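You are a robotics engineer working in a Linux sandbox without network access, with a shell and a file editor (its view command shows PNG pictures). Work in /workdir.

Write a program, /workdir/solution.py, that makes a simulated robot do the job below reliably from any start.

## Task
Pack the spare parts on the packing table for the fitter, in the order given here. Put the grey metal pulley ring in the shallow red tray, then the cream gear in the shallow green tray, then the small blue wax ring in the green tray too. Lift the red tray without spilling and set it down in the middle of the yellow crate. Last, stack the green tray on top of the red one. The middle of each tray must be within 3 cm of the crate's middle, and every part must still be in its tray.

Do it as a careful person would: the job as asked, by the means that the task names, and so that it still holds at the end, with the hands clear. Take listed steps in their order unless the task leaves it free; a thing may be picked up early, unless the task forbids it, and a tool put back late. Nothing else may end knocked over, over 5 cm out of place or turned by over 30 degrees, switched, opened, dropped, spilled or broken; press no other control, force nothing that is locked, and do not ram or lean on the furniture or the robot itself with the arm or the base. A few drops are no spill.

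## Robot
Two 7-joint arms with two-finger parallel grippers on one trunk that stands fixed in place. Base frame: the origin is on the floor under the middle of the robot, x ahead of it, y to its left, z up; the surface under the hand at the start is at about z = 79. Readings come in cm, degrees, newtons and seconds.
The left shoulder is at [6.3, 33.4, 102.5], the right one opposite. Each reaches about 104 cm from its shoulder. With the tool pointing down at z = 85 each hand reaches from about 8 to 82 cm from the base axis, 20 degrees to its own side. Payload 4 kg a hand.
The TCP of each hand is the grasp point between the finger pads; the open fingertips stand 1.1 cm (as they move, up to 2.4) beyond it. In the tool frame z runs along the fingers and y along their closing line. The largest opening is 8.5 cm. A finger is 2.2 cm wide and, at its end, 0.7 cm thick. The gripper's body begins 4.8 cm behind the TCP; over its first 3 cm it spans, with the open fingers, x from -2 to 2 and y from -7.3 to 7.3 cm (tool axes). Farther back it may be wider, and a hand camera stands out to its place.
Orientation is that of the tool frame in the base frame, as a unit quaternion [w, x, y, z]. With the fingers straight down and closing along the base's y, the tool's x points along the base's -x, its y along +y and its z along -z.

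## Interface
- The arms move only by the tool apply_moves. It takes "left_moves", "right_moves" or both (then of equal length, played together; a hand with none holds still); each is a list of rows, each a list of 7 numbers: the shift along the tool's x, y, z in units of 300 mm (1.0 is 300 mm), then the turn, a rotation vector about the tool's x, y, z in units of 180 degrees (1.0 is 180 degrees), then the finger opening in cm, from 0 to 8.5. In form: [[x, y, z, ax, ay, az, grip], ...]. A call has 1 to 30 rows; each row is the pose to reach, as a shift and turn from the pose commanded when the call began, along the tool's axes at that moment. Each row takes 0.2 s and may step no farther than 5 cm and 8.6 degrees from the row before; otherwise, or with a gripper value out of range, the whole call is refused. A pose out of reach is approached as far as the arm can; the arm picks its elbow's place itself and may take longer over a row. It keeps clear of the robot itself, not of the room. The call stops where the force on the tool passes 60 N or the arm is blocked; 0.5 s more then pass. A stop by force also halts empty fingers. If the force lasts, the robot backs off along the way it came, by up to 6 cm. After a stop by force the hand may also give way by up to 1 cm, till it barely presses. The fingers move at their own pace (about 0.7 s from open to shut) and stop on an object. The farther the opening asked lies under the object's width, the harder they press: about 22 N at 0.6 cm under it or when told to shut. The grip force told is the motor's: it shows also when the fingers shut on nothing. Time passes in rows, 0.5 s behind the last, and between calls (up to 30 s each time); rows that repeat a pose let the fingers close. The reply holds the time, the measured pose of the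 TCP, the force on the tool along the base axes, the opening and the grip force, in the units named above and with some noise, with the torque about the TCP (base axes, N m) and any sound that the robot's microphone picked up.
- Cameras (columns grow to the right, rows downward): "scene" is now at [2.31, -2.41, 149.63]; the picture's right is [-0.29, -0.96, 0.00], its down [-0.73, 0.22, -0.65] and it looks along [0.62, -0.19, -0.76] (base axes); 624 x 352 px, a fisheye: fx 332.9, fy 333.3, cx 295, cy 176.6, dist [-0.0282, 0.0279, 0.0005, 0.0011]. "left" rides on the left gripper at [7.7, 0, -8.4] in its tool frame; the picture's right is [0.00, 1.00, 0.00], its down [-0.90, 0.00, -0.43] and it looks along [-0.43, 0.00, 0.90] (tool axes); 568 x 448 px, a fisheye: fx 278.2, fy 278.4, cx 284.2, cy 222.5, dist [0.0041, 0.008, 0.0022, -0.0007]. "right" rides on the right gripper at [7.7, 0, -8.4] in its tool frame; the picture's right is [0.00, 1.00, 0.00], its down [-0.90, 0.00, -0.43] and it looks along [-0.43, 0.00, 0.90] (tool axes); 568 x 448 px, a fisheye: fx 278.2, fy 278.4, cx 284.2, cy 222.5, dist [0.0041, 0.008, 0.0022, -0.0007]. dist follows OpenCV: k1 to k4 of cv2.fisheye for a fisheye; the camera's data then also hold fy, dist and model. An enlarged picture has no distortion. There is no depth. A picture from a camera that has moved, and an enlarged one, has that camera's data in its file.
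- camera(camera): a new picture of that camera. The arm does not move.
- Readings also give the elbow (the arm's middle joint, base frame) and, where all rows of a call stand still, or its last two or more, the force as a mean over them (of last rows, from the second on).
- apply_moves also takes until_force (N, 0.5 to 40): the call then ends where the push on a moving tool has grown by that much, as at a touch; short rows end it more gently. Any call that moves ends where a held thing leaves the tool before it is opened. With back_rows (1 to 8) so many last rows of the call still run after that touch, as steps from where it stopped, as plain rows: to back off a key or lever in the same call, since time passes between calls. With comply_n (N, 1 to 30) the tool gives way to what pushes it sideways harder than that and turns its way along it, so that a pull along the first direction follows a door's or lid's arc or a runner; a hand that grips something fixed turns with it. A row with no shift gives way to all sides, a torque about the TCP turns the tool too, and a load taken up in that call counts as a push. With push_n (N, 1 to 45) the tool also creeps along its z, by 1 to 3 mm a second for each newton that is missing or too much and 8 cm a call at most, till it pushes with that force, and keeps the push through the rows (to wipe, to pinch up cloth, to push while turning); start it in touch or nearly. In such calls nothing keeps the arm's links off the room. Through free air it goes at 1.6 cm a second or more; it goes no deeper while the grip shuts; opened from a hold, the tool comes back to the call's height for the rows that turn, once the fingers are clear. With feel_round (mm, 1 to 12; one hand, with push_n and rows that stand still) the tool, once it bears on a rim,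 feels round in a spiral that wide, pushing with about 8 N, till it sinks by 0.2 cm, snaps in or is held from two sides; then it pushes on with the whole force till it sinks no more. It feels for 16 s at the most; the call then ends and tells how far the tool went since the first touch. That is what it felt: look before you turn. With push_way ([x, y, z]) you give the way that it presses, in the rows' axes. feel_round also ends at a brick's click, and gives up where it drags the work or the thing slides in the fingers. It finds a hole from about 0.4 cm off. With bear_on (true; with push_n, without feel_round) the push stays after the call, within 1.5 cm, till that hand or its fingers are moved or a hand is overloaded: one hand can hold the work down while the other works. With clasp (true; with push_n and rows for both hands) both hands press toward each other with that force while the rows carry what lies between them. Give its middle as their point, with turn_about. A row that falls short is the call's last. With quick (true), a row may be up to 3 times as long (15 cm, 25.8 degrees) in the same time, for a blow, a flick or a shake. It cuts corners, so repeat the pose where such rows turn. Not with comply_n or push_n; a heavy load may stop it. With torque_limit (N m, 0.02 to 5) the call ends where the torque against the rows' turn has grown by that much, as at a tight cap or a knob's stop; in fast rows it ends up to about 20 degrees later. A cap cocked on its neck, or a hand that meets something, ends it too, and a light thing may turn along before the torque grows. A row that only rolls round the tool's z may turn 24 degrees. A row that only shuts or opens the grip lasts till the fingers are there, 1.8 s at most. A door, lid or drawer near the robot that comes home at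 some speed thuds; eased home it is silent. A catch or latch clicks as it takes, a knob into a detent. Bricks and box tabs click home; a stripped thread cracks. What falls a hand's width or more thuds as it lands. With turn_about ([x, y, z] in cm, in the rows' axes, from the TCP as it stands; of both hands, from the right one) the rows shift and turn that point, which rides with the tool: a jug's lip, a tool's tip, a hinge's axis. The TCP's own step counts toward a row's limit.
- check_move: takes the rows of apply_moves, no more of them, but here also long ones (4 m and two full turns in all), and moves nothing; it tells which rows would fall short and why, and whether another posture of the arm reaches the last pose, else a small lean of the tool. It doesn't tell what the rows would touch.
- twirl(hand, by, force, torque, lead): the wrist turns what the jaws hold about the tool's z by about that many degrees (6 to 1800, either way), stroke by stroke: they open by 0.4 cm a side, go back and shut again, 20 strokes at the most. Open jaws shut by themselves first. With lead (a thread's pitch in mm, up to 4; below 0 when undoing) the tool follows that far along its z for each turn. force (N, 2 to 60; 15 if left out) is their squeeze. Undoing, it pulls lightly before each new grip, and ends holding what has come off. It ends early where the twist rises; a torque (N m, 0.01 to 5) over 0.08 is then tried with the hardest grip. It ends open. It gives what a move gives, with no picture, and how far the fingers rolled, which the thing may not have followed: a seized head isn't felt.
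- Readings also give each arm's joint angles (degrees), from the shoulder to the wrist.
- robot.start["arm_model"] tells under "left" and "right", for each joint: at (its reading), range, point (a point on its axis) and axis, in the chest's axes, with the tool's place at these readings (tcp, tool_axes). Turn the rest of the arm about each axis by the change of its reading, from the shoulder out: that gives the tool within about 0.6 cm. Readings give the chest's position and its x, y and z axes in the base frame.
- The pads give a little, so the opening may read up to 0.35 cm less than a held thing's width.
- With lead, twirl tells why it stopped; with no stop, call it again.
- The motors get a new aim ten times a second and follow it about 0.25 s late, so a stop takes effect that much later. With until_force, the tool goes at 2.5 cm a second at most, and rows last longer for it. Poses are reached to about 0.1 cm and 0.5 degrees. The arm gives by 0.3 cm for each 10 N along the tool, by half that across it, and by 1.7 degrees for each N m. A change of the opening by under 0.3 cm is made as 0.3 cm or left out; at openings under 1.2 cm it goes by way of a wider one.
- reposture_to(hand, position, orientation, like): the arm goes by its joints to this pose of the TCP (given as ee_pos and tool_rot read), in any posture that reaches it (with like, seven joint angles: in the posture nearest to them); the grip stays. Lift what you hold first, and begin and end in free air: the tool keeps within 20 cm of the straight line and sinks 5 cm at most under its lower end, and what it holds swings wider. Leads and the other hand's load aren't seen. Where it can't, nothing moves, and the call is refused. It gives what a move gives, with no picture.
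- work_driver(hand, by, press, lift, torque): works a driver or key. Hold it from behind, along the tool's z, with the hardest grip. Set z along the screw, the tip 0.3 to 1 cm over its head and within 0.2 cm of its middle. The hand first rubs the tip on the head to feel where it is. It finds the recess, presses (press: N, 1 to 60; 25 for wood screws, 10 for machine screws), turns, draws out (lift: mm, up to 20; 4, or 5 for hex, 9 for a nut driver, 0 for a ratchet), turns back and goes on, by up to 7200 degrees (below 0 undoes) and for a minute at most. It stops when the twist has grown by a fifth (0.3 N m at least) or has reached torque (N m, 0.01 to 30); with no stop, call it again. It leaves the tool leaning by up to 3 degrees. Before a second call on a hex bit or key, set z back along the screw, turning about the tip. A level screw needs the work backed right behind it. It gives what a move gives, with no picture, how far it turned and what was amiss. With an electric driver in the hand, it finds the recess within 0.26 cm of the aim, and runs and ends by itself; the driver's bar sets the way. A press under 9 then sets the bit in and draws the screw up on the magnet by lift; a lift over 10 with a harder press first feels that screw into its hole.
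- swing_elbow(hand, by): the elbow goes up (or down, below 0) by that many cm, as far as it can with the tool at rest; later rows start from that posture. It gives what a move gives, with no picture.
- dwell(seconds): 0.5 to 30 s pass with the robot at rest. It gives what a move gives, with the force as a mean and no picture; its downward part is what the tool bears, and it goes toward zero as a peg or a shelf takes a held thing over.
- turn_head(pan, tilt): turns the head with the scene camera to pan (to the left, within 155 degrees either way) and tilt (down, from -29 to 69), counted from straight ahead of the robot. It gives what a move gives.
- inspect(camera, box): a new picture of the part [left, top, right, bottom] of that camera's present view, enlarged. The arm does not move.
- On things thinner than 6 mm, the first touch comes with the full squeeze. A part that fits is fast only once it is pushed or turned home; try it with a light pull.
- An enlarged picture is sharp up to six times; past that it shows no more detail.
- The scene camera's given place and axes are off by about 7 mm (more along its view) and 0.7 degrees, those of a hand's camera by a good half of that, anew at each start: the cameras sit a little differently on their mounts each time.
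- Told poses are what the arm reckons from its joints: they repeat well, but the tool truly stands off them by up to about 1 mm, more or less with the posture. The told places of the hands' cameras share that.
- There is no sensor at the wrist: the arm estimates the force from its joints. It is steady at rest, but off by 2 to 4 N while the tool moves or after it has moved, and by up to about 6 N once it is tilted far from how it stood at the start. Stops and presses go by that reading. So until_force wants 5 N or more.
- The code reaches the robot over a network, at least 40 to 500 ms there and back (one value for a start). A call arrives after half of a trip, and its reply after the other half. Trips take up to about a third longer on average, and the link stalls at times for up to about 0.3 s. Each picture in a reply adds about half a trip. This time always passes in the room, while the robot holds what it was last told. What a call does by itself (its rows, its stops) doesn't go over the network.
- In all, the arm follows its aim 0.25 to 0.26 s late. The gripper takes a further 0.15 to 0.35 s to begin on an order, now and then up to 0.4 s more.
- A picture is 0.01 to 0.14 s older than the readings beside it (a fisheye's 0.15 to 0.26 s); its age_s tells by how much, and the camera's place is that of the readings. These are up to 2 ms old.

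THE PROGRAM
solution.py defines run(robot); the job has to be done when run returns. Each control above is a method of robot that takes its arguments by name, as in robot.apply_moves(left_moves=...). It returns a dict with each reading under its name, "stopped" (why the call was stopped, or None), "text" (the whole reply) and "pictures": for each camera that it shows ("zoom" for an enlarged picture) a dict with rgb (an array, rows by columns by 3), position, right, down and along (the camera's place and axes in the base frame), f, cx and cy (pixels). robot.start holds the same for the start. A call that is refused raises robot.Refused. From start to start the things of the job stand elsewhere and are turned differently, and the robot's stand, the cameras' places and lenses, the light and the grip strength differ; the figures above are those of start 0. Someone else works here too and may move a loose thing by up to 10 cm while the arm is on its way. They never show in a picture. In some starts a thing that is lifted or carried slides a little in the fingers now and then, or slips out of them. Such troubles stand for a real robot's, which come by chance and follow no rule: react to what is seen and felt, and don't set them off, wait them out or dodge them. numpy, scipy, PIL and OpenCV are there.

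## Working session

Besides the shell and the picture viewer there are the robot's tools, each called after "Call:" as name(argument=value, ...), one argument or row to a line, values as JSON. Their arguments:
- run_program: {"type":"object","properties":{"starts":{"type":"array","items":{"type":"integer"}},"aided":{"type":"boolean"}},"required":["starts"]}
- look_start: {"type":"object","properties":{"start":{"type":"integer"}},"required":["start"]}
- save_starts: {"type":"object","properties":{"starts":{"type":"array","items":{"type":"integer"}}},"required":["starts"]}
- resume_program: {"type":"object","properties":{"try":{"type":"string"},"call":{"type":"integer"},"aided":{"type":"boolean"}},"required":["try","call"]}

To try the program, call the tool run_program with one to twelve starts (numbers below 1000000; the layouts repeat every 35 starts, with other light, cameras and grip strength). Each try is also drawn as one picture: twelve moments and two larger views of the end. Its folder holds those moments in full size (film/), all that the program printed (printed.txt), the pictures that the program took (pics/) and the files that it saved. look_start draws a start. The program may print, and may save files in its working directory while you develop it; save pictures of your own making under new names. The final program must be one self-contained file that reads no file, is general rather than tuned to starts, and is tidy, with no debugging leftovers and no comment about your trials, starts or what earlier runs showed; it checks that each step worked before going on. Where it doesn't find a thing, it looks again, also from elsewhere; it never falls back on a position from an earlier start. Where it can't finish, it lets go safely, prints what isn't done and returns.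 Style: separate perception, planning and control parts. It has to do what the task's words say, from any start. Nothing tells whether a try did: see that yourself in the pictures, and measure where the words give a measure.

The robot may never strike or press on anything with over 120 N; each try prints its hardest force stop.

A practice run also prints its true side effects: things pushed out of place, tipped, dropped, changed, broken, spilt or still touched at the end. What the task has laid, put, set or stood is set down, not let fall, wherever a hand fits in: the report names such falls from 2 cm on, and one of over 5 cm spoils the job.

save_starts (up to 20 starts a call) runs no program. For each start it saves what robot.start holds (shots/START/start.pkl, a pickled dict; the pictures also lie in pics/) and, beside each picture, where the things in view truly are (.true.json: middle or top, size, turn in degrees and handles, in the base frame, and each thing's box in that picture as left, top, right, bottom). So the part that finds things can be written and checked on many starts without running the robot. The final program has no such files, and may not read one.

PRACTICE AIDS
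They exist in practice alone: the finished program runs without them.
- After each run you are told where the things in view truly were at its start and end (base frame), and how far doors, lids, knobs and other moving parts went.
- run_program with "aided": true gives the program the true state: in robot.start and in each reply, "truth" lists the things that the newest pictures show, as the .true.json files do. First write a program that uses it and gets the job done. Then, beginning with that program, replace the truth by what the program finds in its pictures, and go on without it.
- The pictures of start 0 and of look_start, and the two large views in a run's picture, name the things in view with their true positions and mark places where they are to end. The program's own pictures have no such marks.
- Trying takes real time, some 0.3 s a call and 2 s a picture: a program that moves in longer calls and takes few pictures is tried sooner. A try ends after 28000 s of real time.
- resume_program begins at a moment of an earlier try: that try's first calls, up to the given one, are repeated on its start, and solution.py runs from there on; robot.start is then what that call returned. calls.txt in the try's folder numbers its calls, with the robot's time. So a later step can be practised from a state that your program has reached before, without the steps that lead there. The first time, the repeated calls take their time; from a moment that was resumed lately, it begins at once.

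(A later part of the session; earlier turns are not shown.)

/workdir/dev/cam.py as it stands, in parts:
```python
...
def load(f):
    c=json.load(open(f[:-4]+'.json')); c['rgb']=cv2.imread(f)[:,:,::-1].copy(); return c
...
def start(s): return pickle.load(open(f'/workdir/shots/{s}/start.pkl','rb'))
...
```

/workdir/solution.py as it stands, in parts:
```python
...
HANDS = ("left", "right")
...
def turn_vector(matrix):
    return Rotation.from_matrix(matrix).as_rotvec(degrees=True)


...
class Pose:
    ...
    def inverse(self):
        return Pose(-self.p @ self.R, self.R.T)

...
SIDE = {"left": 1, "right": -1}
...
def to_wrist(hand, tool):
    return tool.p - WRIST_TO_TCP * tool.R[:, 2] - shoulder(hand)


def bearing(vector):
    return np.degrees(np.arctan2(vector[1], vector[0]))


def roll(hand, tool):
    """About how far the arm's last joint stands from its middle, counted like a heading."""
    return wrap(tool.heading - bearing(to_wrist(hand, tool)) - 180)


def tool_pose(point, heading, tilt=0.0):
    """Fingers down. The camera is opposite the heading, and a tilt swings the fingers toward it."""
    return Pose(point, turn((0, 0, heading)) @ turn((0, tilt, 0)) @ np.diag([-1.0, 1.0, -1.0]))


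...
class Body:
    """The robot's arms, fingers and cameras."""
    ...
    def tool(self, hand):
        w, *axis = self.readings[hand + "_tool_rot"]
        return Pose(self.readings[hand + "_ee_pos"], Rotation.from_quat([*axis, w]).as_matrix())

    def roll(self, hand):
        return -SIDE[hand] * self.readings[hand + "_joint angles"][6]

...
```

```bash
cd /workdir && grep -v '       sight' runs/009_start32/printed.txt | cut -c1-300 | tail -150; ls runs/009_start32; head -c 1500 runs/009_start32/calls.txt
```

```text
#31 camera {'camera': 'left'}
     spot pulley ring by left: [36.88 26.05 79.4 ] h-0.0 tilt0.0 ERR [-0.02  0.05  0.  ] truetilt 0 [0.81, 0.8, 0.81, 0.77] cpu 0.2
#32 t66.8 L rows 14 -> [ 27.9   52.03 106.04] h-135 tilt0 roll 7 (model 4) w 8.52 gf 0 F [0.6, -0.1, -0.7]  
#33 t70.8 R rows 17 -> [ 66.43 -66.66  95.71] h151 tilt26 roll 2 (model -0) w 8.52 gf 0 F [-1.7, 0.6, -1.2]  
#34 camera {'camera': 'right'}
     spot gear by right: [ 74.11 -70.65  79.  ] h-0.0 tilt0.0 ERR [-0.09 -0.05  0.  ] truetilt 0 [0.9, 0.91, 0.92] cpu 0.1
     plan gear: right at [ 73.79 -70.33  81.4 ] h135 tilt30 open 8.5 room 2.5 clutter 5312 cpu 0.1
#35 t74.0 R rows 10 -> [ 73.77 -70.35  86.4 ] h135 tilt30 roll -20 (model -20) w 8.52 gf 0 F [-1.5, 1.0, -1.6]  
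#36 camera {'camera': 'right'}
     spot gear by right: [ 74.14 -70.63  79.  ] h-0.0 tilt0.0 ERR [-0.06 -0.03  0.  ] truetilt 0 [0.91, 0.89, 0.91] cpu 0.1
#37 t77.1 R rows 11 G -> [ 73.84 -70.27  81.44] h135 tilt30 roll -21 (model -20) w 8.52 gf 0 F [-0.5, 1.5, 0.4]  
#38 t78.8 R rows 1 -> [ 73.86 -70.27  81.42] h135 tilt30 roll -21 (model -20) w 6.36 gf 38 F [-0.6, 2.1, -0.3]  
#39 t80.2 R rows 15 -> [ 73.83 -70.24  88.48] h135 tilt30 roll -20 (model -20) w 5.07 gf 1 F [-1.6, 1.2, -1.8] STOP ['stopped in row 5 (right hand): the held thing left the tool; the commanded pose is now the measured one']
gear: stopped in row 5 (right hand): the held thing left the tool; the commanded pose is now the measured one
#40 t81.0 R rows 1 -> [ 73.86 -70.26  88.51] h135 tilt30 roll -20 (model -20) w 0.00 gf 23 F [-1.3, 0.7, -1.9]  
#41 t82.8 R rows 1 -> [ 73.86 -70.26  88.52] h135 tilt30 roll -20 (model -20) w 8.52 gf 0 F [-1.4, 0.6, -1.9]  
#42 t85.2 R rows 9 -> [ 66.26 -66.26  95.79] h151 tilt25 roll 2 (model -0) w 8.52 gf 0 F [-1.8, -2.0, -0.4]  
#43 camera {'camera': 'right'}
     spot gear by right: [ 73.93 -70.92  79.  ] h-0.0 tilt0.0 ERR [-0.07 -0.02  0.  ] truetilt 0 [0.92, 0.91, 0.92] cpu 0.1
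     plan gear: right at [ 73.55 -70.7   81.4 ] h150 tilt30 open 8.5 room 2.4 clutter 5368 cpu 0.1
#44 t88.3 R rows 10 -> [ 73.58 -70.58  86.31] h150 tilt30 roll 2 (model -1) w 8.52 gf 0 F [0.6, 0.8, -0.7]  
#45 camera {'camera': 'right'}
     spot gear by right: [ 73.94 -70.91  79.  ] h-0.0 tilt0.0 ERR [-0.06 -0.01  0.  ] truetilt 0 [0.9, 0.91, 0.91] cpu 0.1
#46 t91.5 R rows 11 G -> [ 73.58 -70.73  81.37] h150 tilt30 roll 1 (model -1) w 8.52 gf 0 F [-1.6, -0.2, -1.0]  
#47 t93.2 R rows 1 -> [ 73.58 -70.74  81.42] h150 tilt30 roll 1 (model -1) w 6.36 gf 38 F [-1.5, -0.2, -1.4]  
#48 t98.2 R rows 22 -> [ 53.9  -54.83  88.33] h150 tilt30 roll -8 (model -8) w 6.36 gf 38 F [-0.9, -1.4, 0.0]  
#49 camera {'camera': 'right'}
     spot green tray by right: [ 54.42 -52.08  79.  ] h90.0 tilt0.0 ERR [ 0.02 -0.08  0.05] yaw -0.0 truetilt 0  cpu 0.1
#50 t100.0 R rows 4 -> [ 54.06 -54.88  84.72] h150 tilt30 roll -8 (model -7) w 6.36 gf 38 F [-0.4, 0.1, -1.1]  
#51 t102.5 R rows 9 G -> [ 54.05 -54.94  81.83] h150 tilt30 roll -8 (model -8) w 6.33 gf 36 F [-1.5, 0.8, -1.1] STOP 
#52 t103.9 R rows 1 -> [ 54.06 -54.82  81.85] h150 tilt30 roll -8 (model -8) w 8.52 gf 0 F [-1.8, -0.4, -2.0]  
#53 t107.0 R rows 12 -> [ 52.48 -54.34  98.58] h156 tilt0 roll 3 (model 0) w 8.52 gf 0 F [-0.8, 1.4, -1.3]  
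#54 camera {'camera': 'right'}
     spot gear by right: [ 54.36 -55.02  79.4 ] h-0.0 tilt0.0 ERR [-0.04 -0.02  0.  ] truetilt 0 [0.83, 0.84, 0.84, 0.84] cpu 0.2
#55 t110.3 R rows 11 -> [ 31.31 -46.65  97.59] h151 tilt0 roll -0 (model -1) w 8.52 gf 0 F [-1.0, -0.1, -0.2]  
#56 camera {'camera': 'right'}
     spot wax ring by right: [ 33.19 -47.69  79.  ] h-0.0 tilt0.0 ERR [-0.01 -0.09  0.  ] truetilt 0 [0.78, 0.78, 0.75] cpu 0.1
     plan wax ring: right at [ 33.19 -47.69  81.54] h120 tilt0 open 6.2 room 8.2 clutter 5376 cpu 0.1
#57 t113.8 R rows 11 -> [ 33.22 -47.7   86.59] h120 tilt0 roll -26 (model -32) w 6.21 gf 0 F [-1.2, -0.4, -1.8]  
#58 camera {'camera': 'right'}
     spot wax ring by right: [ 33.26 -47.59  79.  ] h-0.0 tilt0.0 ERR [0.06 0.01 0.  ] truetilt 0 [0.71, 0.71, 0.71] cpu 0.1
#59 t117.1 R rows 12 G -> [ 33.18 -47.55  81.53] h120 tilt0 roll -25 (model -32) w 6.21 gf 0 F [-0.8, 1.2, -1.2]  
#60 t118.7 R rows 1 -> [ 33.16 -47.58  81.53] h120 tilt0 roll -25 (model -32) w 0.00 gf 30 F [-0.8, 1.1, -0.9]  
#61 t120.3 R rows 1 -> [ 33.16 -47.58  81.53] h120 tilt0 roll -25 (model -32) w 6.15 gf 0 F [-0.7, 1.2, -0.9]  
wax ring: the fingers did not close on it as they should
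#62 t123.3 R rows 12 -> [ 31.4  -46.67  97.59] h152 tilt0 roll 1 (model 0) w 6.15 gf 0 F [-0.4, 0.5, -1.1]  
#63 camera {'camera': 'right'}
     spot wax ring by right: [ 30.73 -56.58  79.  ] h-0.0 tilt0.0 ERR [-0.07  0.02  0.  ] truetilt 0 [0.77, 0.77, 0.75] cpu 0.1
     plan wax ring: right at [ 30.73 -56.58  81.54] h90 tilt0 open 6.2 room 7.7 clutter 5376 cpu 0.1
#64 t127.4 R rows 15 -> [ 30.77 -56.63  86.57] h90 tilt0 roll -36 (model -46) w 6.15 gf 0 F [-2.4, -0.2, -0.5]  
#65 camera {'camera': 'right'}
     spot wax ring by right: [ 30.77 -56.59  79.  ] h-0.0 tilt0.0 ERR [-0.03  0.01  0.  ] truetilt 0 [0.72, 0.72, 0.71] cpu 0.1
#66 t130.7 R rows 12 G -> [ 30.77 -56.59  81.55] h90 tilt0 roll -33 (model -47) w 6.15 gf 0 F [1.1, -0.3, -0.2]  
#67 t131.9 R rows 1 -> [ 30.81 -56.58  81.54] h90 tilt0 roll -33 (model -47) w 3.96 gf 38 F [1.4, 0.0, -1.2]  
#68 t135.7 R rows 16 -> [ 54.48 -48.15  88.45] h105 tilt0 roll -50 (model -57) w 3.96 gf 38 F [-2.4, -0.7, -0.6]  
#69 camera {'camera': 'right'}
     spot green tray by right: [ 54.43 -52.09  79.  ] h89.9 tilt0.0 ERR [ 0.03 -0.09  0.05] yaw -0.1 truetilt 0  cpu 0.1
#70 t137.4 R rows 4 -> [ 54.33 -48.1   84.96] h105 tilt0 roll -50 (model -58) w 3.96 gf 38 F [-1.3, 1.5, -0.5]  
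#71 t140.1 R rows 10 G -> [ 54.48 -48.23  81.94] h105 tilt0 roll -50 (model -58) w 3.96 gf 38 F [-1.4, 0.6, 0.7] STOP 
#72 t141.3 R rows 1 -> [ 54.49 -48.23  81.94] h105 tilt0 roll -50 (model -58) w 6.21 gf 0 F [-1.1, 0.6, 0.4]  
#73 t145.1 R rows 16 -> [ 52.5  -47.71  98.  ] h162 tilt0 roll -0 (model -0) w 6.21 gf 0 F [-1.1, 0.9, -1.0]  
#74 camera {'camera': 'right'}
     spot wax ring by right: [ 54.46 -48.28  79.4 ] h-0.0 tilt0.0 ERR [-0.04 -0.08  0.  ] truetilt 0 [0.82, 0.85, 0.82, 0.86] cpu 0.2
#75 t148.7 R rows 13 -> [ 28.08 -52.   106.  ] h135 tilt0 roll -4 (model -4) w 6.21 gf 0 F [-0.5, 0.3, -0.7]  
#76 t152.2 L rows 14 -> [34.81 26.6  99.45] h167 tilt0 roll -1 (model -0) w 8.52 gf 0 F [0.0, 1.0, -0.7]  
#77 camera {'camera': 'left'}
     spot red tray by left: [36.81 26.12 79.  ] h90.0 tilt0.0 ERR [0.01 0.02 0.05] yaw -0.0 truetilt 0  cpu 0.1
     spot pulley ring by left: [36.85 26.08 79.4 ] h-0.0 tilt0.0 ERR [-0.05  0.08  0.  ] truetilt 0 [0.81, 0.81, 0.81, 0.75] cpu 0.3
     plan red tray: left at [36.81 15.92 82.3 ] h180 tilt0 open 3.0 room 14.2 clutter 5377 cpu 0.0
#78 t155.3 L rows 10 -> [36.95 15.82 87.31] h-180 tilt0 roll 25 (model 29) w 2.97 gf 0 F [-0.7, 1.2, -0.5]  
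#79 camera {'camera': 'left'}
     spot red tray by left: [36.82 26.09 79.  ] h90.1 tilt0.0 ERR [ 0.02 -0.01  0.05] yaw 0.1 truetilt 0  cpu 0.1
#80 t158.6 L rows 12 G -> [36.79 15.89 82.28] h-180 tilt0 roll 24 (model 29) w 2.97 gf 0 F [-0.4, 0.1, 0.8]  
#81 t159.8 L rows 1 -> [36.78 15.9  82.28] h-180 tilt0 roll 25 (model 29) w 1.17 gf 38 F [-0.7, -0.5, 1.2]  
#82 t166.2 L rows 29 -> [ 45.18 -14.21  96.12] h90 tilt0 roll -34 (model -40) w 1.20 gf 38 F [1.0, 1.7, -3.3]  
#83 camera {'camera': 'left'}
#84 camera {'camera': 'scene'}
     in hand red tray: shift [ 0.05  0.04 -0.2 ] turn [-1.6   0.55 -0.06] tilt 2.1 ERR [-0.01 -0.1   0.14] yaw 0.5 truetilt 2 scores [(np.float64(0.86), [4, 14, 9, 14]), (np.float64(0.78), [0, 3, 20, 0])]
     spot yellow crate by left: NOT SEEN  cpu 0.0
     spot yellow crate by scene: [ 50.71 -18.94  79.  ] h-0.1 tilt0.0 ERR [ 0.01 -0.04  0.  ] yaw -0.1 truetilt 0  cpu 0.1
#85 t168.6 L rows 6 -> [ 40.61 -18.91  95.58] h90 tilt2 roll -28 (model -33) w 1.20 gf 38 F [0.0, 2.7, -3.9]  
#86 t170.6 L rows 7 -> [ 40.49 -18.77  85.53] h90 tilt2 roll -26 (model -33) w 1.20 gf 38 F [-0.6, 1.4, -2.7]  
#87 t173.2 L rows 10 G -> [ 40.64 -19.05  82.73] h90 tilt2 roll -26 (model -33) w 1.20 gf 38 F [1.4, 0.0, -1.5] STOP 
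#88 t174.4 L rows 1 -> [ 40.67 -18.94  82.73] h90 tilt2 roll -26 (model -33) w 2.97 gf 0 F [-0.2, 1.2, -0.7]  
#89 t177.8 L rows 14 -> [ 47.21 -14.83  99.07] h131 tilt12 roll 2 (model -0) w 2.97 gf 0 F [1.5, 1.1, -0.2]  
#90 camera {'camera': 'left'}
     spot red tray by left: [ 50.82 -18.98  79.4 ] h0.0 tilt0.0 ERR [-0.08  0.02  0.05] yaw 0.0 truetilt 0  cpu 0.1
     spot pulley ring by left: [ 50.75 -19.14  79.8 ] h-0.0 tilt0.0 ERR [-0.05 -0.04  0.  ] truetilt 0 [0.81, 0.79, 0.81, 0.76] cpu 0.2
#91 t185.0 L rows 30 -> [ 27.94  51.91 106.04] h-135 tilt0 roll 6 (model 4) w 2.97 gf 0 F [0.3, 0.6, -1.0]  
#92 t185.8 L rows 1 -> [ 27.98  51.9  106.03] h-135 tilt0 roll 6 (model 5) w 2.97 gf 0 F [0.3, 0.6, -1.0]  
#93 t189.0 R rows 13 -> [ 52.58 -51.31  99.44] h158 tilt0 roll 1 (model -0) w 6.21 gf 0 F [-0.6, 1.6, -0.5]  
#94 camera {'camera': 'right'}
     spot green tray by right: [ 54.38 -52.09  79.  ] h89.9 tilt0.0 ERR [-0.02 -0.09  0.05] yaw -0.1 truetilt 0  cpu 0.1
     spot gear by right: [ 54.35 -55.06  79.4 ] h-0.0 tilt0.0 ERR [-0.05 -0.06  0.  ] truetilt 0 [0.87, 0.87, 0.88, 0.88] cpu 0.2
     spot wax ring by right: [ 54.45 -48.26  79.4 ] h-0.0 tilt0.0 ERR [-0.05 -0.06  0.  ] truetilt 0 [0.87, 0.89, 0.87, 0.9] cpu 0.2
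     plan green tray: right at [ 54.37 -62.29  82.3 ] h180 tilt0 open 3.0 room 8.1 clutter 5417 cpu 0.0
#95 t192.3 R rows 10 -> [ 54.41 -62.31  87.41] h180 tilt0 roll 30 (model 31) w 3.00 gf 0 F [-1.9, 0.1, -0.7]  
#96 camera {'camera': 'right'}
     spot green tray by right: [ 54.42 -52.09  79.  ] h90.0 tilt0.0 ERR [ 0.02 -0.09  0.05] yaw 0.0 truetilt 0  cpu 0.1
#97 t195.6 R rows 12 G -> [ 54.49 -62.36  82.31] h-180 tilt0 roll 31 (model 32) w 3.00 gf 0 F [-1.1, 0.3, -0.4]  
#98 t196.9 R rows 1 -> [ 54.49 -62.35  82.3 ] h-180 tilt0 roll 31 (model 32) w 1.17 gf 38 F [-1.4, -0.4, -1.2]  
#99 t203.4 R rows 29 -> [ 56.47 -23.31  95.48] h-90 tilt0 roll 68 (model 79) w 1.68 gf 37 F [-1.7, -0.2, -0.8]  
#100 camera {'camera': 'right'}
#101 camera {'camera': 'scene'}
     in hand green tray: shift [-0.1  -0.31  1.43] turn [-38.71  -0.47  -0.19] tilt 38.6 ERR [-0.04 -0.   -0.23] yaw 0.1 truetilt 39 scores [(np.float64(0.81), [11, 9, 6, 9]), (np.float64(0.85), [14, 4, 21, 14])]
     spot yellow crate by scene: [46.77 -1.57 79.  ] h-3.1 tilt0.0 ERR [-0.03  0.03  0.  ] yaw -0.1 truetilt 0  cpu 0.1
     spot red tray by right: [47.06 -1.8  79.4 ] h-2.8 tilt0.0 ERR [ 0.06 -0.1   0.05] yaw 0.2 truetilt 0  cpu 0.1
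green tray: it cannot be put in its place as it is held
#102 t204.8 R rows 1 -> [ 56.47 -23.38  95.52] h-90 tilt0 roll 68 (model 79) w 1.68 gf 38 F [-1.8, 0.0, -2.1]  
#103 t210.6 R rows 30 -> [ 52.82 -53.52 107.79] h-162 tilt30 roll 36 (model 52) w 1.68 gf 37 F [-2.6, 1.0, -3.5]  ['right hand out of reach, approached as far as the arm can: row 25 (row 25: joint 6 at its end (1 is at the shoulder); short by 0.9 cm and 3.0 degrees)']
#104 t213.4 R rows 11 -> [ 57.25 -58.12  88.13] h-163 tilt31 roll 44 (model 53) w 1.68 gf 37 F [-2.5, 1.3, -3.7]  
green tray: the right arm fell short of a pose
#105 t214.2 R rows 1 -> [ 57.24 -58.11  88.1 ] h-163 tilt31 roll 44 (model 53) w 1.68 gf 38 F [-2.5, 1.5, -3.9]  
#106 t216.2 R rows 7 -> [ 54.5  -63.47  88.29] h-180 tilt39 roll 37 (model 46) w 1.68 gf 38 F [-2.0, -0.4, -4.7]  
#107 t219.7 R rows 14 G -> [ 54.49 -63.38  83.07] h180 tilt39 roll 39 (model 46) w 1.68 gf 38 F [-2.5, -0.6, -0.9] STOP 
#108 t220.9 R rows 1 -> [ 54.49 -63.37  83.07] h180 tilt39 roll 39 (model 45) w 3.03 gf 0 F [-2.5, 0.0, -1.7]  
#109 t224.4 R rows 14 -> [ 52.43 -51.31  99.5 ] h159 tilt0 roll -5 (model 0) w 3.03 gf 0 F [-1.8, 1.4, -1.4]  
#110 camera {'camera': 'right'}
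     spot green tray by right: [ 54.42 -52.23  79.  ] h89.6 tilt0.0 ERR [ 0.02 -0.03  0.05] yaw -0.4 truetilt 0  cpu 0.1
     spot gear by right: [ 54.38 -49.87  79.4 ] h-0.0 tilt0.0 ERR [-0.02 -0.07  0.  ] truetilt 0 [0.87, 0.87, 0.87, 0.88] cpu 0.2
     spot wax ring by right: [ 54.33 -44.62  79.4 ] h-0.0 tilt0.0 ERR [-0.07 -0.02  0.  ] truetilt 0 [0.83, 0.87, 0.83, 0.91] cpu 0.2
     plan green tray: right at [ 54.35 -62.43  82.3 ] h180 tilt0 open 3.0 room 7.9 clutter 5436 cpu 0.0
#111 t227.7 R rows 10 -> [ 54.33 -62.39  87.25] h180 tilt0 roll 22 (model 31) w 3.03 gf 0 F [0.0, 0.6, 0.4]  
#112 camera {'camera': 'right'}
     spot green tray by right: [ 54.42 -52.29  79.  ] h89.6 tilt0.0 ERR [ 0.02 -0.09  0.05] yaw -0.4 truetilt 0  cpu 0.0
#113 t230.8 R rows 11 G -> [ 54.35 -62.53  82.27] h180 tilt0 roll 22 (model 31) w 3.03 gf 0 F [-2.6, 1.6, -0.8]  
#114 t232.0 R rows 1 -> [ 54.35 -62.54  82.3 ] h180 tilt0 roll 22 (model 31) w 1.17 gf 39 F [-2.7, 1.8, -0.2]  
#115 t239.0 R rows 30 -> [ 56.88 -14.95  95.69] h-107 tilt0 roll 37 (model 53) w 1.20 gf 38 F [-1.1, 0.5, -1.7]  
#116 t240.8 R rows 6 -> [52.42 -6.47 95.59] h-93 tilt0 roll 40 (model 57) w 1.20 gf 38 F [-1.0, -1.3, -3.3]  
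#117 camera {'camera': 'right'}
#118 camera {'camera': 'scene'}
     in hand green tray: shift [ 0.05 -0.01  1.49] turn [-1.63  0.33 -0.07] tilt 1.7 ERR [0.07 0.09 0.04] yaw 0.2 truetilt 2 scores [(np.float64(0.91), [7, 13, 12, 17]), (np.float64(0.97), [15, 2, 22, 22])]
     spot yellow crate by scene: [46.79 -1.57 79.  ] h-3.1 tilt0.0 ERR [-0.01  0.03  0.  ] yaw -0.1 truetilt 0  cpu 0.1
     spot red tray by right: [47.07 -1.77 79.4 ] h-3.0 tilt0.0 ERR [ 0.07 -0.07  0.05] yaw 0.0 truetilt 0  cpu 0.1
#119 t243.2 R rows 6 -> [57.27 -2.33 97.18] h-93 tilt2 roll 42 (model 57) w 1.20 gf 38 F [-1.3, -1.3, -2.1]  
#120 t245.0 R rows 6 -> [57.3  -2.39 90.76] h-93 tilt2 roll 41 (model 57) w 1.20 gf 38 F [-1.9, -0.5, -2.0]  
#121 t247.8 R rows 10 G -> [57.39 -2.31 87.76] h-93 tilt2 roll 40 (model 56) w 1.20 gf 38 F [-1.1, 0.5, -1.0] STOP 
#122 t249.2 R rows 1 -> [57.31 -2.31 87.78] h-93 tilt2 roll 40 (model 56) w 3.03 gf 0 F [-1.0, 0.7, -2.4]  
#123 t252.8 R rows 15 -> [ 45.53  -2.87 103.38] h-143 tilt0 roll -11 (model 0) w 3.03 gf 0 F [-0.9, 0.4, -0.5]  
#124 camera {'camera': 'right'}
     spot green tray by right: [47.01 -1.7  82.9 ] h176.7 tilt0.0 ERR [0.01 0.   0.05] yaw -0.3 truetilt 0  cpu 0.1
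     spot gear by right: [44.76 -1.58 83.3 ] h-0.0 tilt0.0 ERR [-0.04  0.02  0.  ] truetilt 0 [0.9, 0.95, 0.92, 0.93] cpu 0.2
     spot wax ring by right: [39.51 -1.38 83.3 ] h-0.0 tilt0.0 ERR [ 0.01 -0.08  0.  ] truetilt 0 [0.76, 0.76, 0.76, 0.84] cpu 0.2
#125 t258.5 R rows 22 -> [ 27.83 -51.84 106.08] h135 tilt0 roll -4 (model -4) w 3.03 gf 0 F [-1.1, 2.1, 0.0]  
END bare pulley [47.0, -1.9, 80.8] -167.0 0
END nylon change gear [44.8, -1.6, 84.4] 134.0 0
END wax ring [39.5, -1.3, 84.1] -167.0 0
END failed sample tray [47.0, -1.7, 81.1] 177.0 0
END passed sample tray [47.0, -1.7, 84.6] -3.0 0
END steamed yarn crate [46.8, -1.6, 84.0] -3.0 0
calls.txt
clutter.pkl
film
film.png
pics
printed.txt
solution.py
views.pkl
1 1.4 s turn_head
2 1.4 s camera
3 6.8 s apply_moves
4 10.2 s apply_moves
5 14.6 s apply_moves
6 14.7 s camera
7 18.6 s apply_moves
8 18.7 s camera
9 22.6 s apply_moves
10 22.7 s camera
11 27.1 s apply_moves
12 27.2 s camera
13 31.3 s apply_moves
14 31.4 s camera
15 35.2 s apply_moves
16 35.3 s camera
17 39.4 s apply_moves
18 39.5 s camera
19 44.0 s apply_moves
20 44.1 s camera
21 46.7 s apply_moves
22 46.8 s camera
23 49.8 s apply_moves
24 51.5 s apply_moves
25 55.2 s apply_moves
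26 55.3 s camera
27 56.8 s apply_moves
28 59.4 s apply_moves
29 60.4 s apply_moves
30 63.0 s apply_moves
31 63.1 s camera
32 66.8 s apply_moves
33 70.8 s apply_moves
34 71.0 s camera
35 74.0 s apply_moves
36 74.0 s camera
37 77.1 s apply_moves
38 78.8 s apply_moves
39 80.2 s apply_moves
40 81.0 s apply_moves
41 82.8 s apply_moves
42 85.2 s apply_moves
43 85.3 s camera
44 88.3 s apply_moves
45 88.4 s camera
46 91.5 s apply_moves
47 93.2 s apply_moves
48 98.2 s apply_moves
49 98.3 s camera
50 100.0 s apply_moves
51 102.5 s apply_moves
52 103.9 s apply_moves
53 107.0 s apply_moves
54 107.2 s camera
55 110.3 s apply_moves
56 110.4 s camera
57 113.8 s apply_moves
58 113.9 s camera
59 117.1 s apply_moves
60 118.7 s apply_moves
61 120.3 s apply_moves
62 123.3 s apply_moves
63 123.4 s camera
64 127.4 s apply_moves
65 127.5 s camera
66 130.7 s apply_moves
67 131.9 s apply_moves
68 135.7 s apply_moves
69 135.8 s camera
70 137.4 s apply_moves
71 140.1 s apply_moves
72 141.3 s apply_moves
73 145.1 s apply_moves
```

```bash
cd /workdir && python3 -c "
import pickle,numpy as np
s=pickle.load(open('shots/0/start.pkl','rb'))
print([k for k in s])
import pprint
pprint.pprint(s['arm_model'],width=200)
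print(s['text'])
"; grep -n 'out of reach' runs/009_start25/printed.txt | head -2 | cut -c1-1200
```

```text
['stopped', 'text', 'time', 'left_ee_pos', 'left_tool_rot', 'left_force', 'left_wrist_torque', 'left_grip_width', 'left_grip_force', 'left_joint angles', 'left_elbow', 'right_ee_pos', 'right_tool_rot', 'right_force', 'right_wrist_torque', 'right_grip_width', 'right_grip_force', 'right_joint angles', 'right_elbow', 'chest position', 'chest axes', 'head pan, tilt', 'pictures', 'arm_model']
{'left': {'at': [33.2, 25.58, -4.4, 52.88, 1.91, 101.55, 143.23],
          'axis': [[0.0, 0.0, -1.0], [0.5475, 0.8368, 0.0], [0.3612, -0.2364, 0.902], [0.6039, 0.7964, -0.0331], [0.7846, -0.5865, 0.2012], [0.5988, 0.8009, -0.0005], [0.0006, -0.001, -1.0]],
          'point': [[6.0, 33.0, -12.84], [6.29, 33.45, 0.0], [14.24, 29.01, 18.98], [21.46, 23.53, 37.97], [37.43, 10.8, 42.19], [45.73, 4.57, 44.32], [45.73, 4.54, 27.57]],
          'range': [[-175.0, 175.0], [-126.0, 126.0], [-175.0, 175.0], [2.0, 145.0], [-175.0, 175.0], [-117.0, 117.0], [-175.0, 175.0]],
          'slides': [False, False, False, False, False, False, False],
          'tcp': [45.73, 4.53, 13.37],
          'tool_axes': [[-1.0, 0.0002, -0.0006], [0.0002, 1.0, -0.001], [0.0006, -0.001, -1.0]]},
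 'right': {'at': [21.68, 12.56, 54.24, 88.55, -10.22, 84.1, -147.03],
           'axis': [[0.0, 0.0, 1.0], [-0.3694, 0.9293, 0.0], [-0.2021, -0.0803, -0.9761], [0.5201, 0.8357, -0.1764], [-0.8347, 0.5411, 0.1024], [0.544, 0.8391, 0.0001], [-0.0004, 0.0001, 1.0]],
           'point': [[6.0, -33.0, -12.84], [6.2, -33.5, 0.0], [10.69, -32.4, 20.53], [15.27, -30.18, 40.96], [33.0, -40.93, 38.71], [41.85, -46.64, 37.62], [41.86, -46.63, 20.88]],
           'range': [[-175.0, 175.0], [-126.0, 126.0], [-175.0, 175.0], [2.0, 145.0], [-175.0, 175.0], [-117.0, 117.0], [-175.0, 175.0]],
           'slides': [False, False, False, False, False, False, False],
           'tcp': [41.87, -46.63, 6.67],
           'tool_axes': [[-1.0, -0.0003, -0.0004], [-0.0003, 1.0, -0.0001], [0.0004, -0.0001, -1.0]]}}
time: 0.0
left_ee_pos: [45.73, 4.53, 115.84]
left_tool_rot: [0.0, 0.0, 1.0, -0.001]
left_force: [0.0, 0.0, 0.0]
left_wrist_torque: [0.0, 0.0, 0.0]
left_grip_width: 8.51
left_grip_force: 0.0
left_joint angles: [33.2, 25.6, -4.4, 52.9, 1.9, 101.5, 143.2]
left_elbow: [21.5, 23.51, 140.48]
right_ee_pos: [41.88, -46.62, 109.17]
right_tool_rot: [0.0, 0.0, 1.0, 0.0]
right_force: [0.0, 0.0, 0.0]
right_wrist_torque: [0.0, 0.0, 0.0]
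right_grip_width: 8.51
right_grip_force: 0.0
right_joint angles: [21.7, 12.6, 54.2, 88.6, -10.2, 84.1, -147.0]
right_elbow: [15.29, -30.19, 143.41]
chest position: [0.01, -0.0, 102.48]
chest axes: [[1.0, 0.0, 0.0], [0.0, 1.0, 0.0], [0.0, 0.0, 1.0]]
head pan, tilt: [-16.9, 49.6]
154:#85 t186.7 R rows 9 -> [43.27 -3.29 95.35] h-180 tilt0 roll -83 (model -38) w 1.17 gf 36 F [3.8, 1.3, -3.2]  ['right hand out of reach, approached as far as the arm can: row 5 (row 5: joint 1 at its end (1 is at the shoulder); short by 1.2 cm and 0.0 degrees)']
175:#98 t218.6 R rows 9 -> [43.51 -3.26 95.56] h-180 tilt0 roll -82 (model -38) w 1.17 gf 37 F [1.2, 0.3, -1.9]  ['right hand out of reach, approached as far as the arm can: row 5 (row 5: joint 1 at its end (1 is at the shoulder); short by 1.3 cm and 0.0 degrees)']
```

View /workdir/runs/009_start32/film.png

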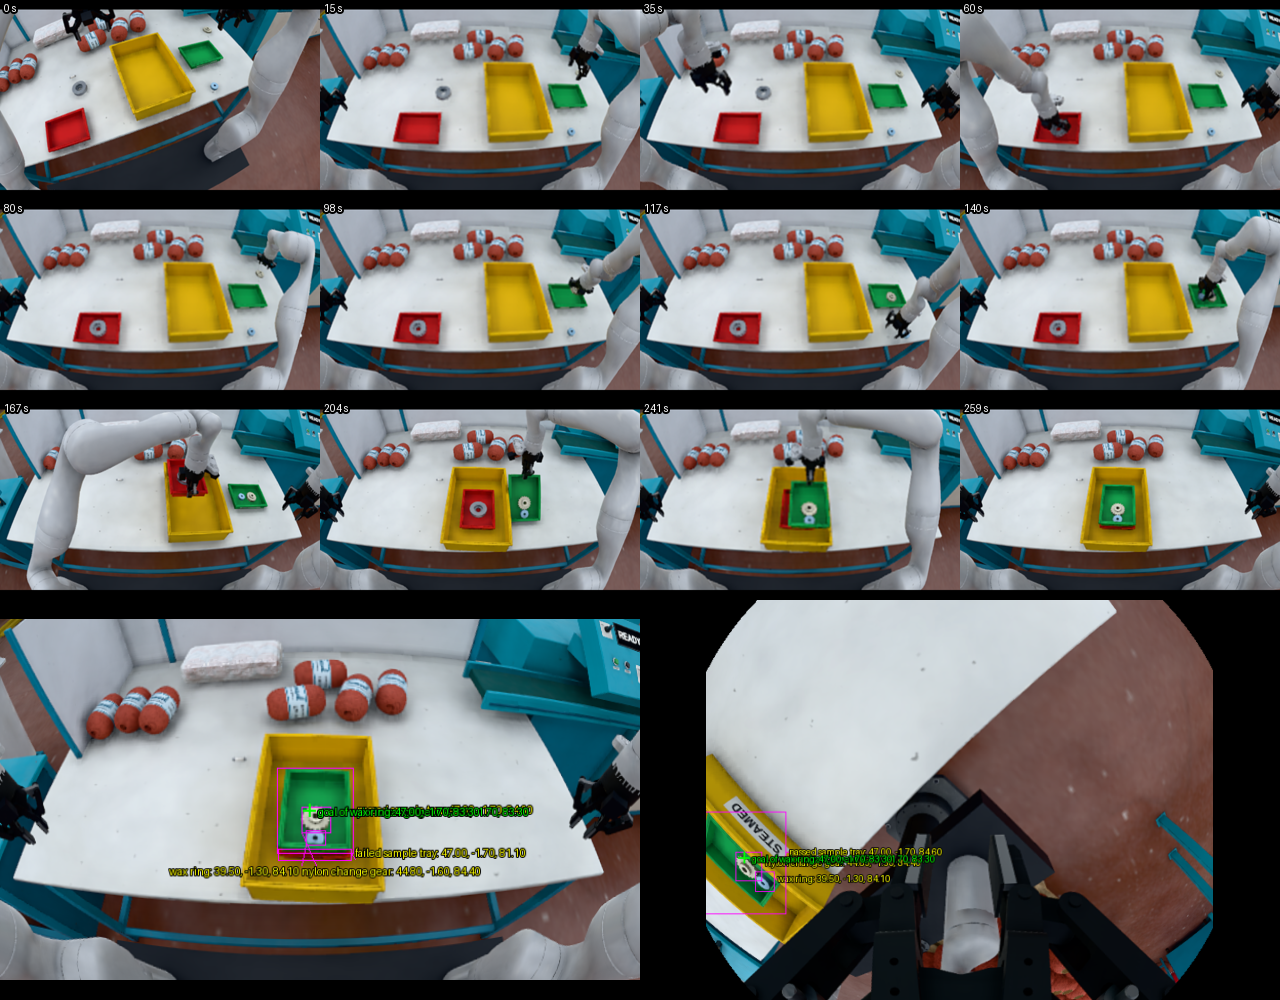

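```bash
cd /workdir && cat src/*.py > /tmp/base.py && cat /tmp/base.py > solution.py && cat >> solution.py <<'EOF'

def run(robot):
    np.set_printoptions(precision=1, suppress=True, linewidth=200)
    b = Body(robot)
    def show(tag, r):
        print(tag, r['time'], r['right_joint angles'], 'elbow', r['right_elbow'], 'tcp', r['right_ee_pos'], '| L', r['left_joint angles'], r['stopped'])
        print('    ', [l for l in r['text'].split('\n') if not l.startswith(('left_', 'right_', 'chest', 'head', 'time', 'truth'))])
    show('start', robot.start)
    T = b.tool('right')
    goals = [tool_pose((58.4, -55.7, 82.3), 180), tool_pose((58.4, -55.7, 95.5), 180), tool_pose((55, -25, 95.5), 180), tool_pose((39, 0, 95.5), 180), tool_pose((43.7, -4.3, 86), 180)]
    rows = [np.r_[(T.inverse() @ g).p / 30, turn_vector((T.inverse() @ g).R) / 180, 3].tolist() for g in goals]
    r = robot.check_move(right_moves=rows); print('check', {k: v for k, v in r.items()})
    r = robot.swing_elbow(hand='right', by=30); show('swing', r)
    r = robot.check_move(right_moves=rows); print('check', r['text'])
    r = robot.swing_elbow(hand='right', by=30); show('swing', r)
    r = robot.swing_elbow(hand='left', by=30); show('swing L', r)
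    for h in HANDS:
        T = b.tool(h); w = to_wrist(h, T)
        like = [-SIDE[h] * bearing(w), 20, 0, 90, 0, 70, -SIDE[h] * roll(h, T)]
        r = robot.reposture_to(hand=h, position=r[h + '_ee_pos'], orientation=r[h + '_tool_rot'], like=like); show('repost %s' % np.array(like), r)
    r = robot.check_move(right_moves=rows); print('check', r['text'])
EOF
```

```text
(no output)
```

Call:
resume_program(
  try="009_start25",
  call=78,
  aided=true,
)

```text
start 25: the program ran to its end; ended at 189 s after 8 calls; force stops 0; side effects: none; picture: runs/010_start25/film.png
truly, at the start (base frame, cm): bare pulley middle [90.9, 27.9, 80.0], turned 167.0 degrees; failed sample tray top [28.1, 47.1, 79.4], turned -90.0 degrees; nylon change gear middle [80.8, -32.4, 80.1], turned -83.0 degrees; passed sample tray top [58.4, -45.4, 79.4], turned -90.0 degrees; wax ring middle [35.3, -20.9, 79.8], turned -94.0 degrees; failed sample tray middle [28.1, 47.1, 80.7], turned -90.0 degrees; steamed yarn crate top [43.7, 5.9, 79.4], turned 91.0 degrees; passed sample tray middle [58.4, -45.4, 80.7], turned -90.0 degrees; cartridge fuse middle [70.8, 42.0, 79.5], turned -90.0 degrees; steamed yarn crate middle [43.7, 5.9, 84.0], turned 91.0 degrees; rust yarn ball middle [83.1, 53.9, 83.9]
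truly, at the end (base frame, cm): bare pulley middle [43.6, 5.9, 80.8], turned -42.0 degrees; failed sample tray top [43.6, 5.9, 79.8], turned -90.0 degrees; nylon change gear middle [58.3, -42.4, 80.5], turned -113.0 degrees; passed sample tray top [58.4, -45.4, 79.4], turned -90.0 degrees; wax ring middle [58.3, -49.4, 80.2], turned -123.0 degrees; failed sample tray middle [43.6, 5.9, 81.1], turned -90.0 degrees; steamed yarn crate top [43.7, 5.9, 79.4], turned 91.0 degrees; passed sample tray middle [58.4, -45.4, 80.7], turned -90.0 degrees; rust yarn ball middle [89.3, -23.1, 83.9]
 'centre': [43.6, 5.9, 80.8], 'size': [8.0, 7.6, 2.0], 'yaw': -42.0, 'tilt': 0, 'foot_top_z': [79.8, 81.8]}, {'name': 'failed sample tray', 'top': [43.6, 5.9, 79.8], 'size': [18.4, 12.4], 'yaw': -90.0}, {'name': 'nylon change gear', 'centre': [58.3, -42.4, 80.5], 'size': [5.9, 5.9, 2.2], 'yaw': -113.0, 'tilt': 0, 'foot_top_z': [79.4, 81.6]}, {'name': 'passed sample tray', 'top': [58.4, -45.4, 79.4], 'size': [18.4, 12.4], 'yaw': -90.0}, {'name': 'wax ring', 'centre': [58.3, -49.4, 80.2], 'size': [3.9, 3.9, 1.6], 'yaw': -123.0, 'tilt': 0, 'foot_top_z': [79.4, 81.0]}, {'name': 'failed sample tray', 'centre': [43.6, 5.9, 81.1], 'size': [21.6, 15.6, 3.5], 'yaw': -90.0, 'tilt': 0, 'foot_top_z': [79.4, 82.9]}, {'name': 'steamed yarn crate', 'top': [43.7, 5.9, 79.4], 'size': [38.4, 24.4], 'yaw': 91.0}, {'name': 'passed sample tray', 'centre': [58.4, -45.4, 80.7], 'size': [21.6, 15.6, 3.5], 'yaw': -90.0, 'tilt': 0, 'foot_top_z': [79.0, 82.5]}, {'name': 'rust yarn ball', 'centre': [89.3, -23.1, 83.9], 'corners': [[97.6, -20.8, 83.8], [83.3, -17.1, 83.4], [81.2, -25.2, 84.1], [95.4, -29.0, 84.4]], 'top_z': 88.9}], 'pictures': {}}
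swing 173.0 [149.1, -32.2, 154.3, 75.4, 13.8, 75.4, -8.1] elbow [25.91, -42.9, 138.2] tcp [56.32, -44.97, 99.49] | L [47.0, -17.0, 70.9, 107.4, 16.1, 78.7, -24.9] None
     ['right hand out of reach, approached as far as the arm can: row 1']
check right hand would fall short: row 4, 5 (row 4: joint 1 at its end (1 is at the shoulder); short by 3.7 cm and 0.0 degrees; another posture of the arm reaches the last pose)
swing 174.5 [161.2, -30.5, 175.4, 74.9, 2.4, 74.7, 0.9] elbow [26.79, -38.21, 138.7] tcp [56.32, -44.96, 99.49] | L [47.0, -17.0, 70.9, 107.4, 16.1, 78.7, -24.9] None
     ['right hand out of reach, approached as far as the arm can: row 1']
swing L 176.3 [161.1, -30.6, 175.4, 74.9, 2.4, 74.7, 0.9] elbow [26.79, -38.21, 138.7] tcp [56.31, -44.96, 99.47] | L [19.8, -6.0, 56.4, 107.2, 4.9, 76.3, -9.6] None
     ['left hand out of reach, approached as far as the arm can: row 1']
repost [-41.1  20.    0.   90.    0.   70.   -3.7] 180.4 [161.1, -30.6, 175.4, 74.9, 2.4, 74.7, 0.9] elbow [26.79, -38.21, 138.7] tcp [56.31, -44.96, 99.47] | L [-41.9, -1.9, -0.4, 105.8, -0.3, 76.1, -3.4] None
     []
repost [-13.4  20.    0.   90.    0.   70.    0. ] 188.5 [-5.8, 30.8, 13.2, 75.0, -6.9, 75.1, 5.7] elbow [27.5, -35.7, 138.62] tcp [56.35, -44.98, 99.43] | L [-41.9, -1.9, -0.4, 105.8, -0.3, 76.1, -3.4] None
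     []
check every row is in reach
```

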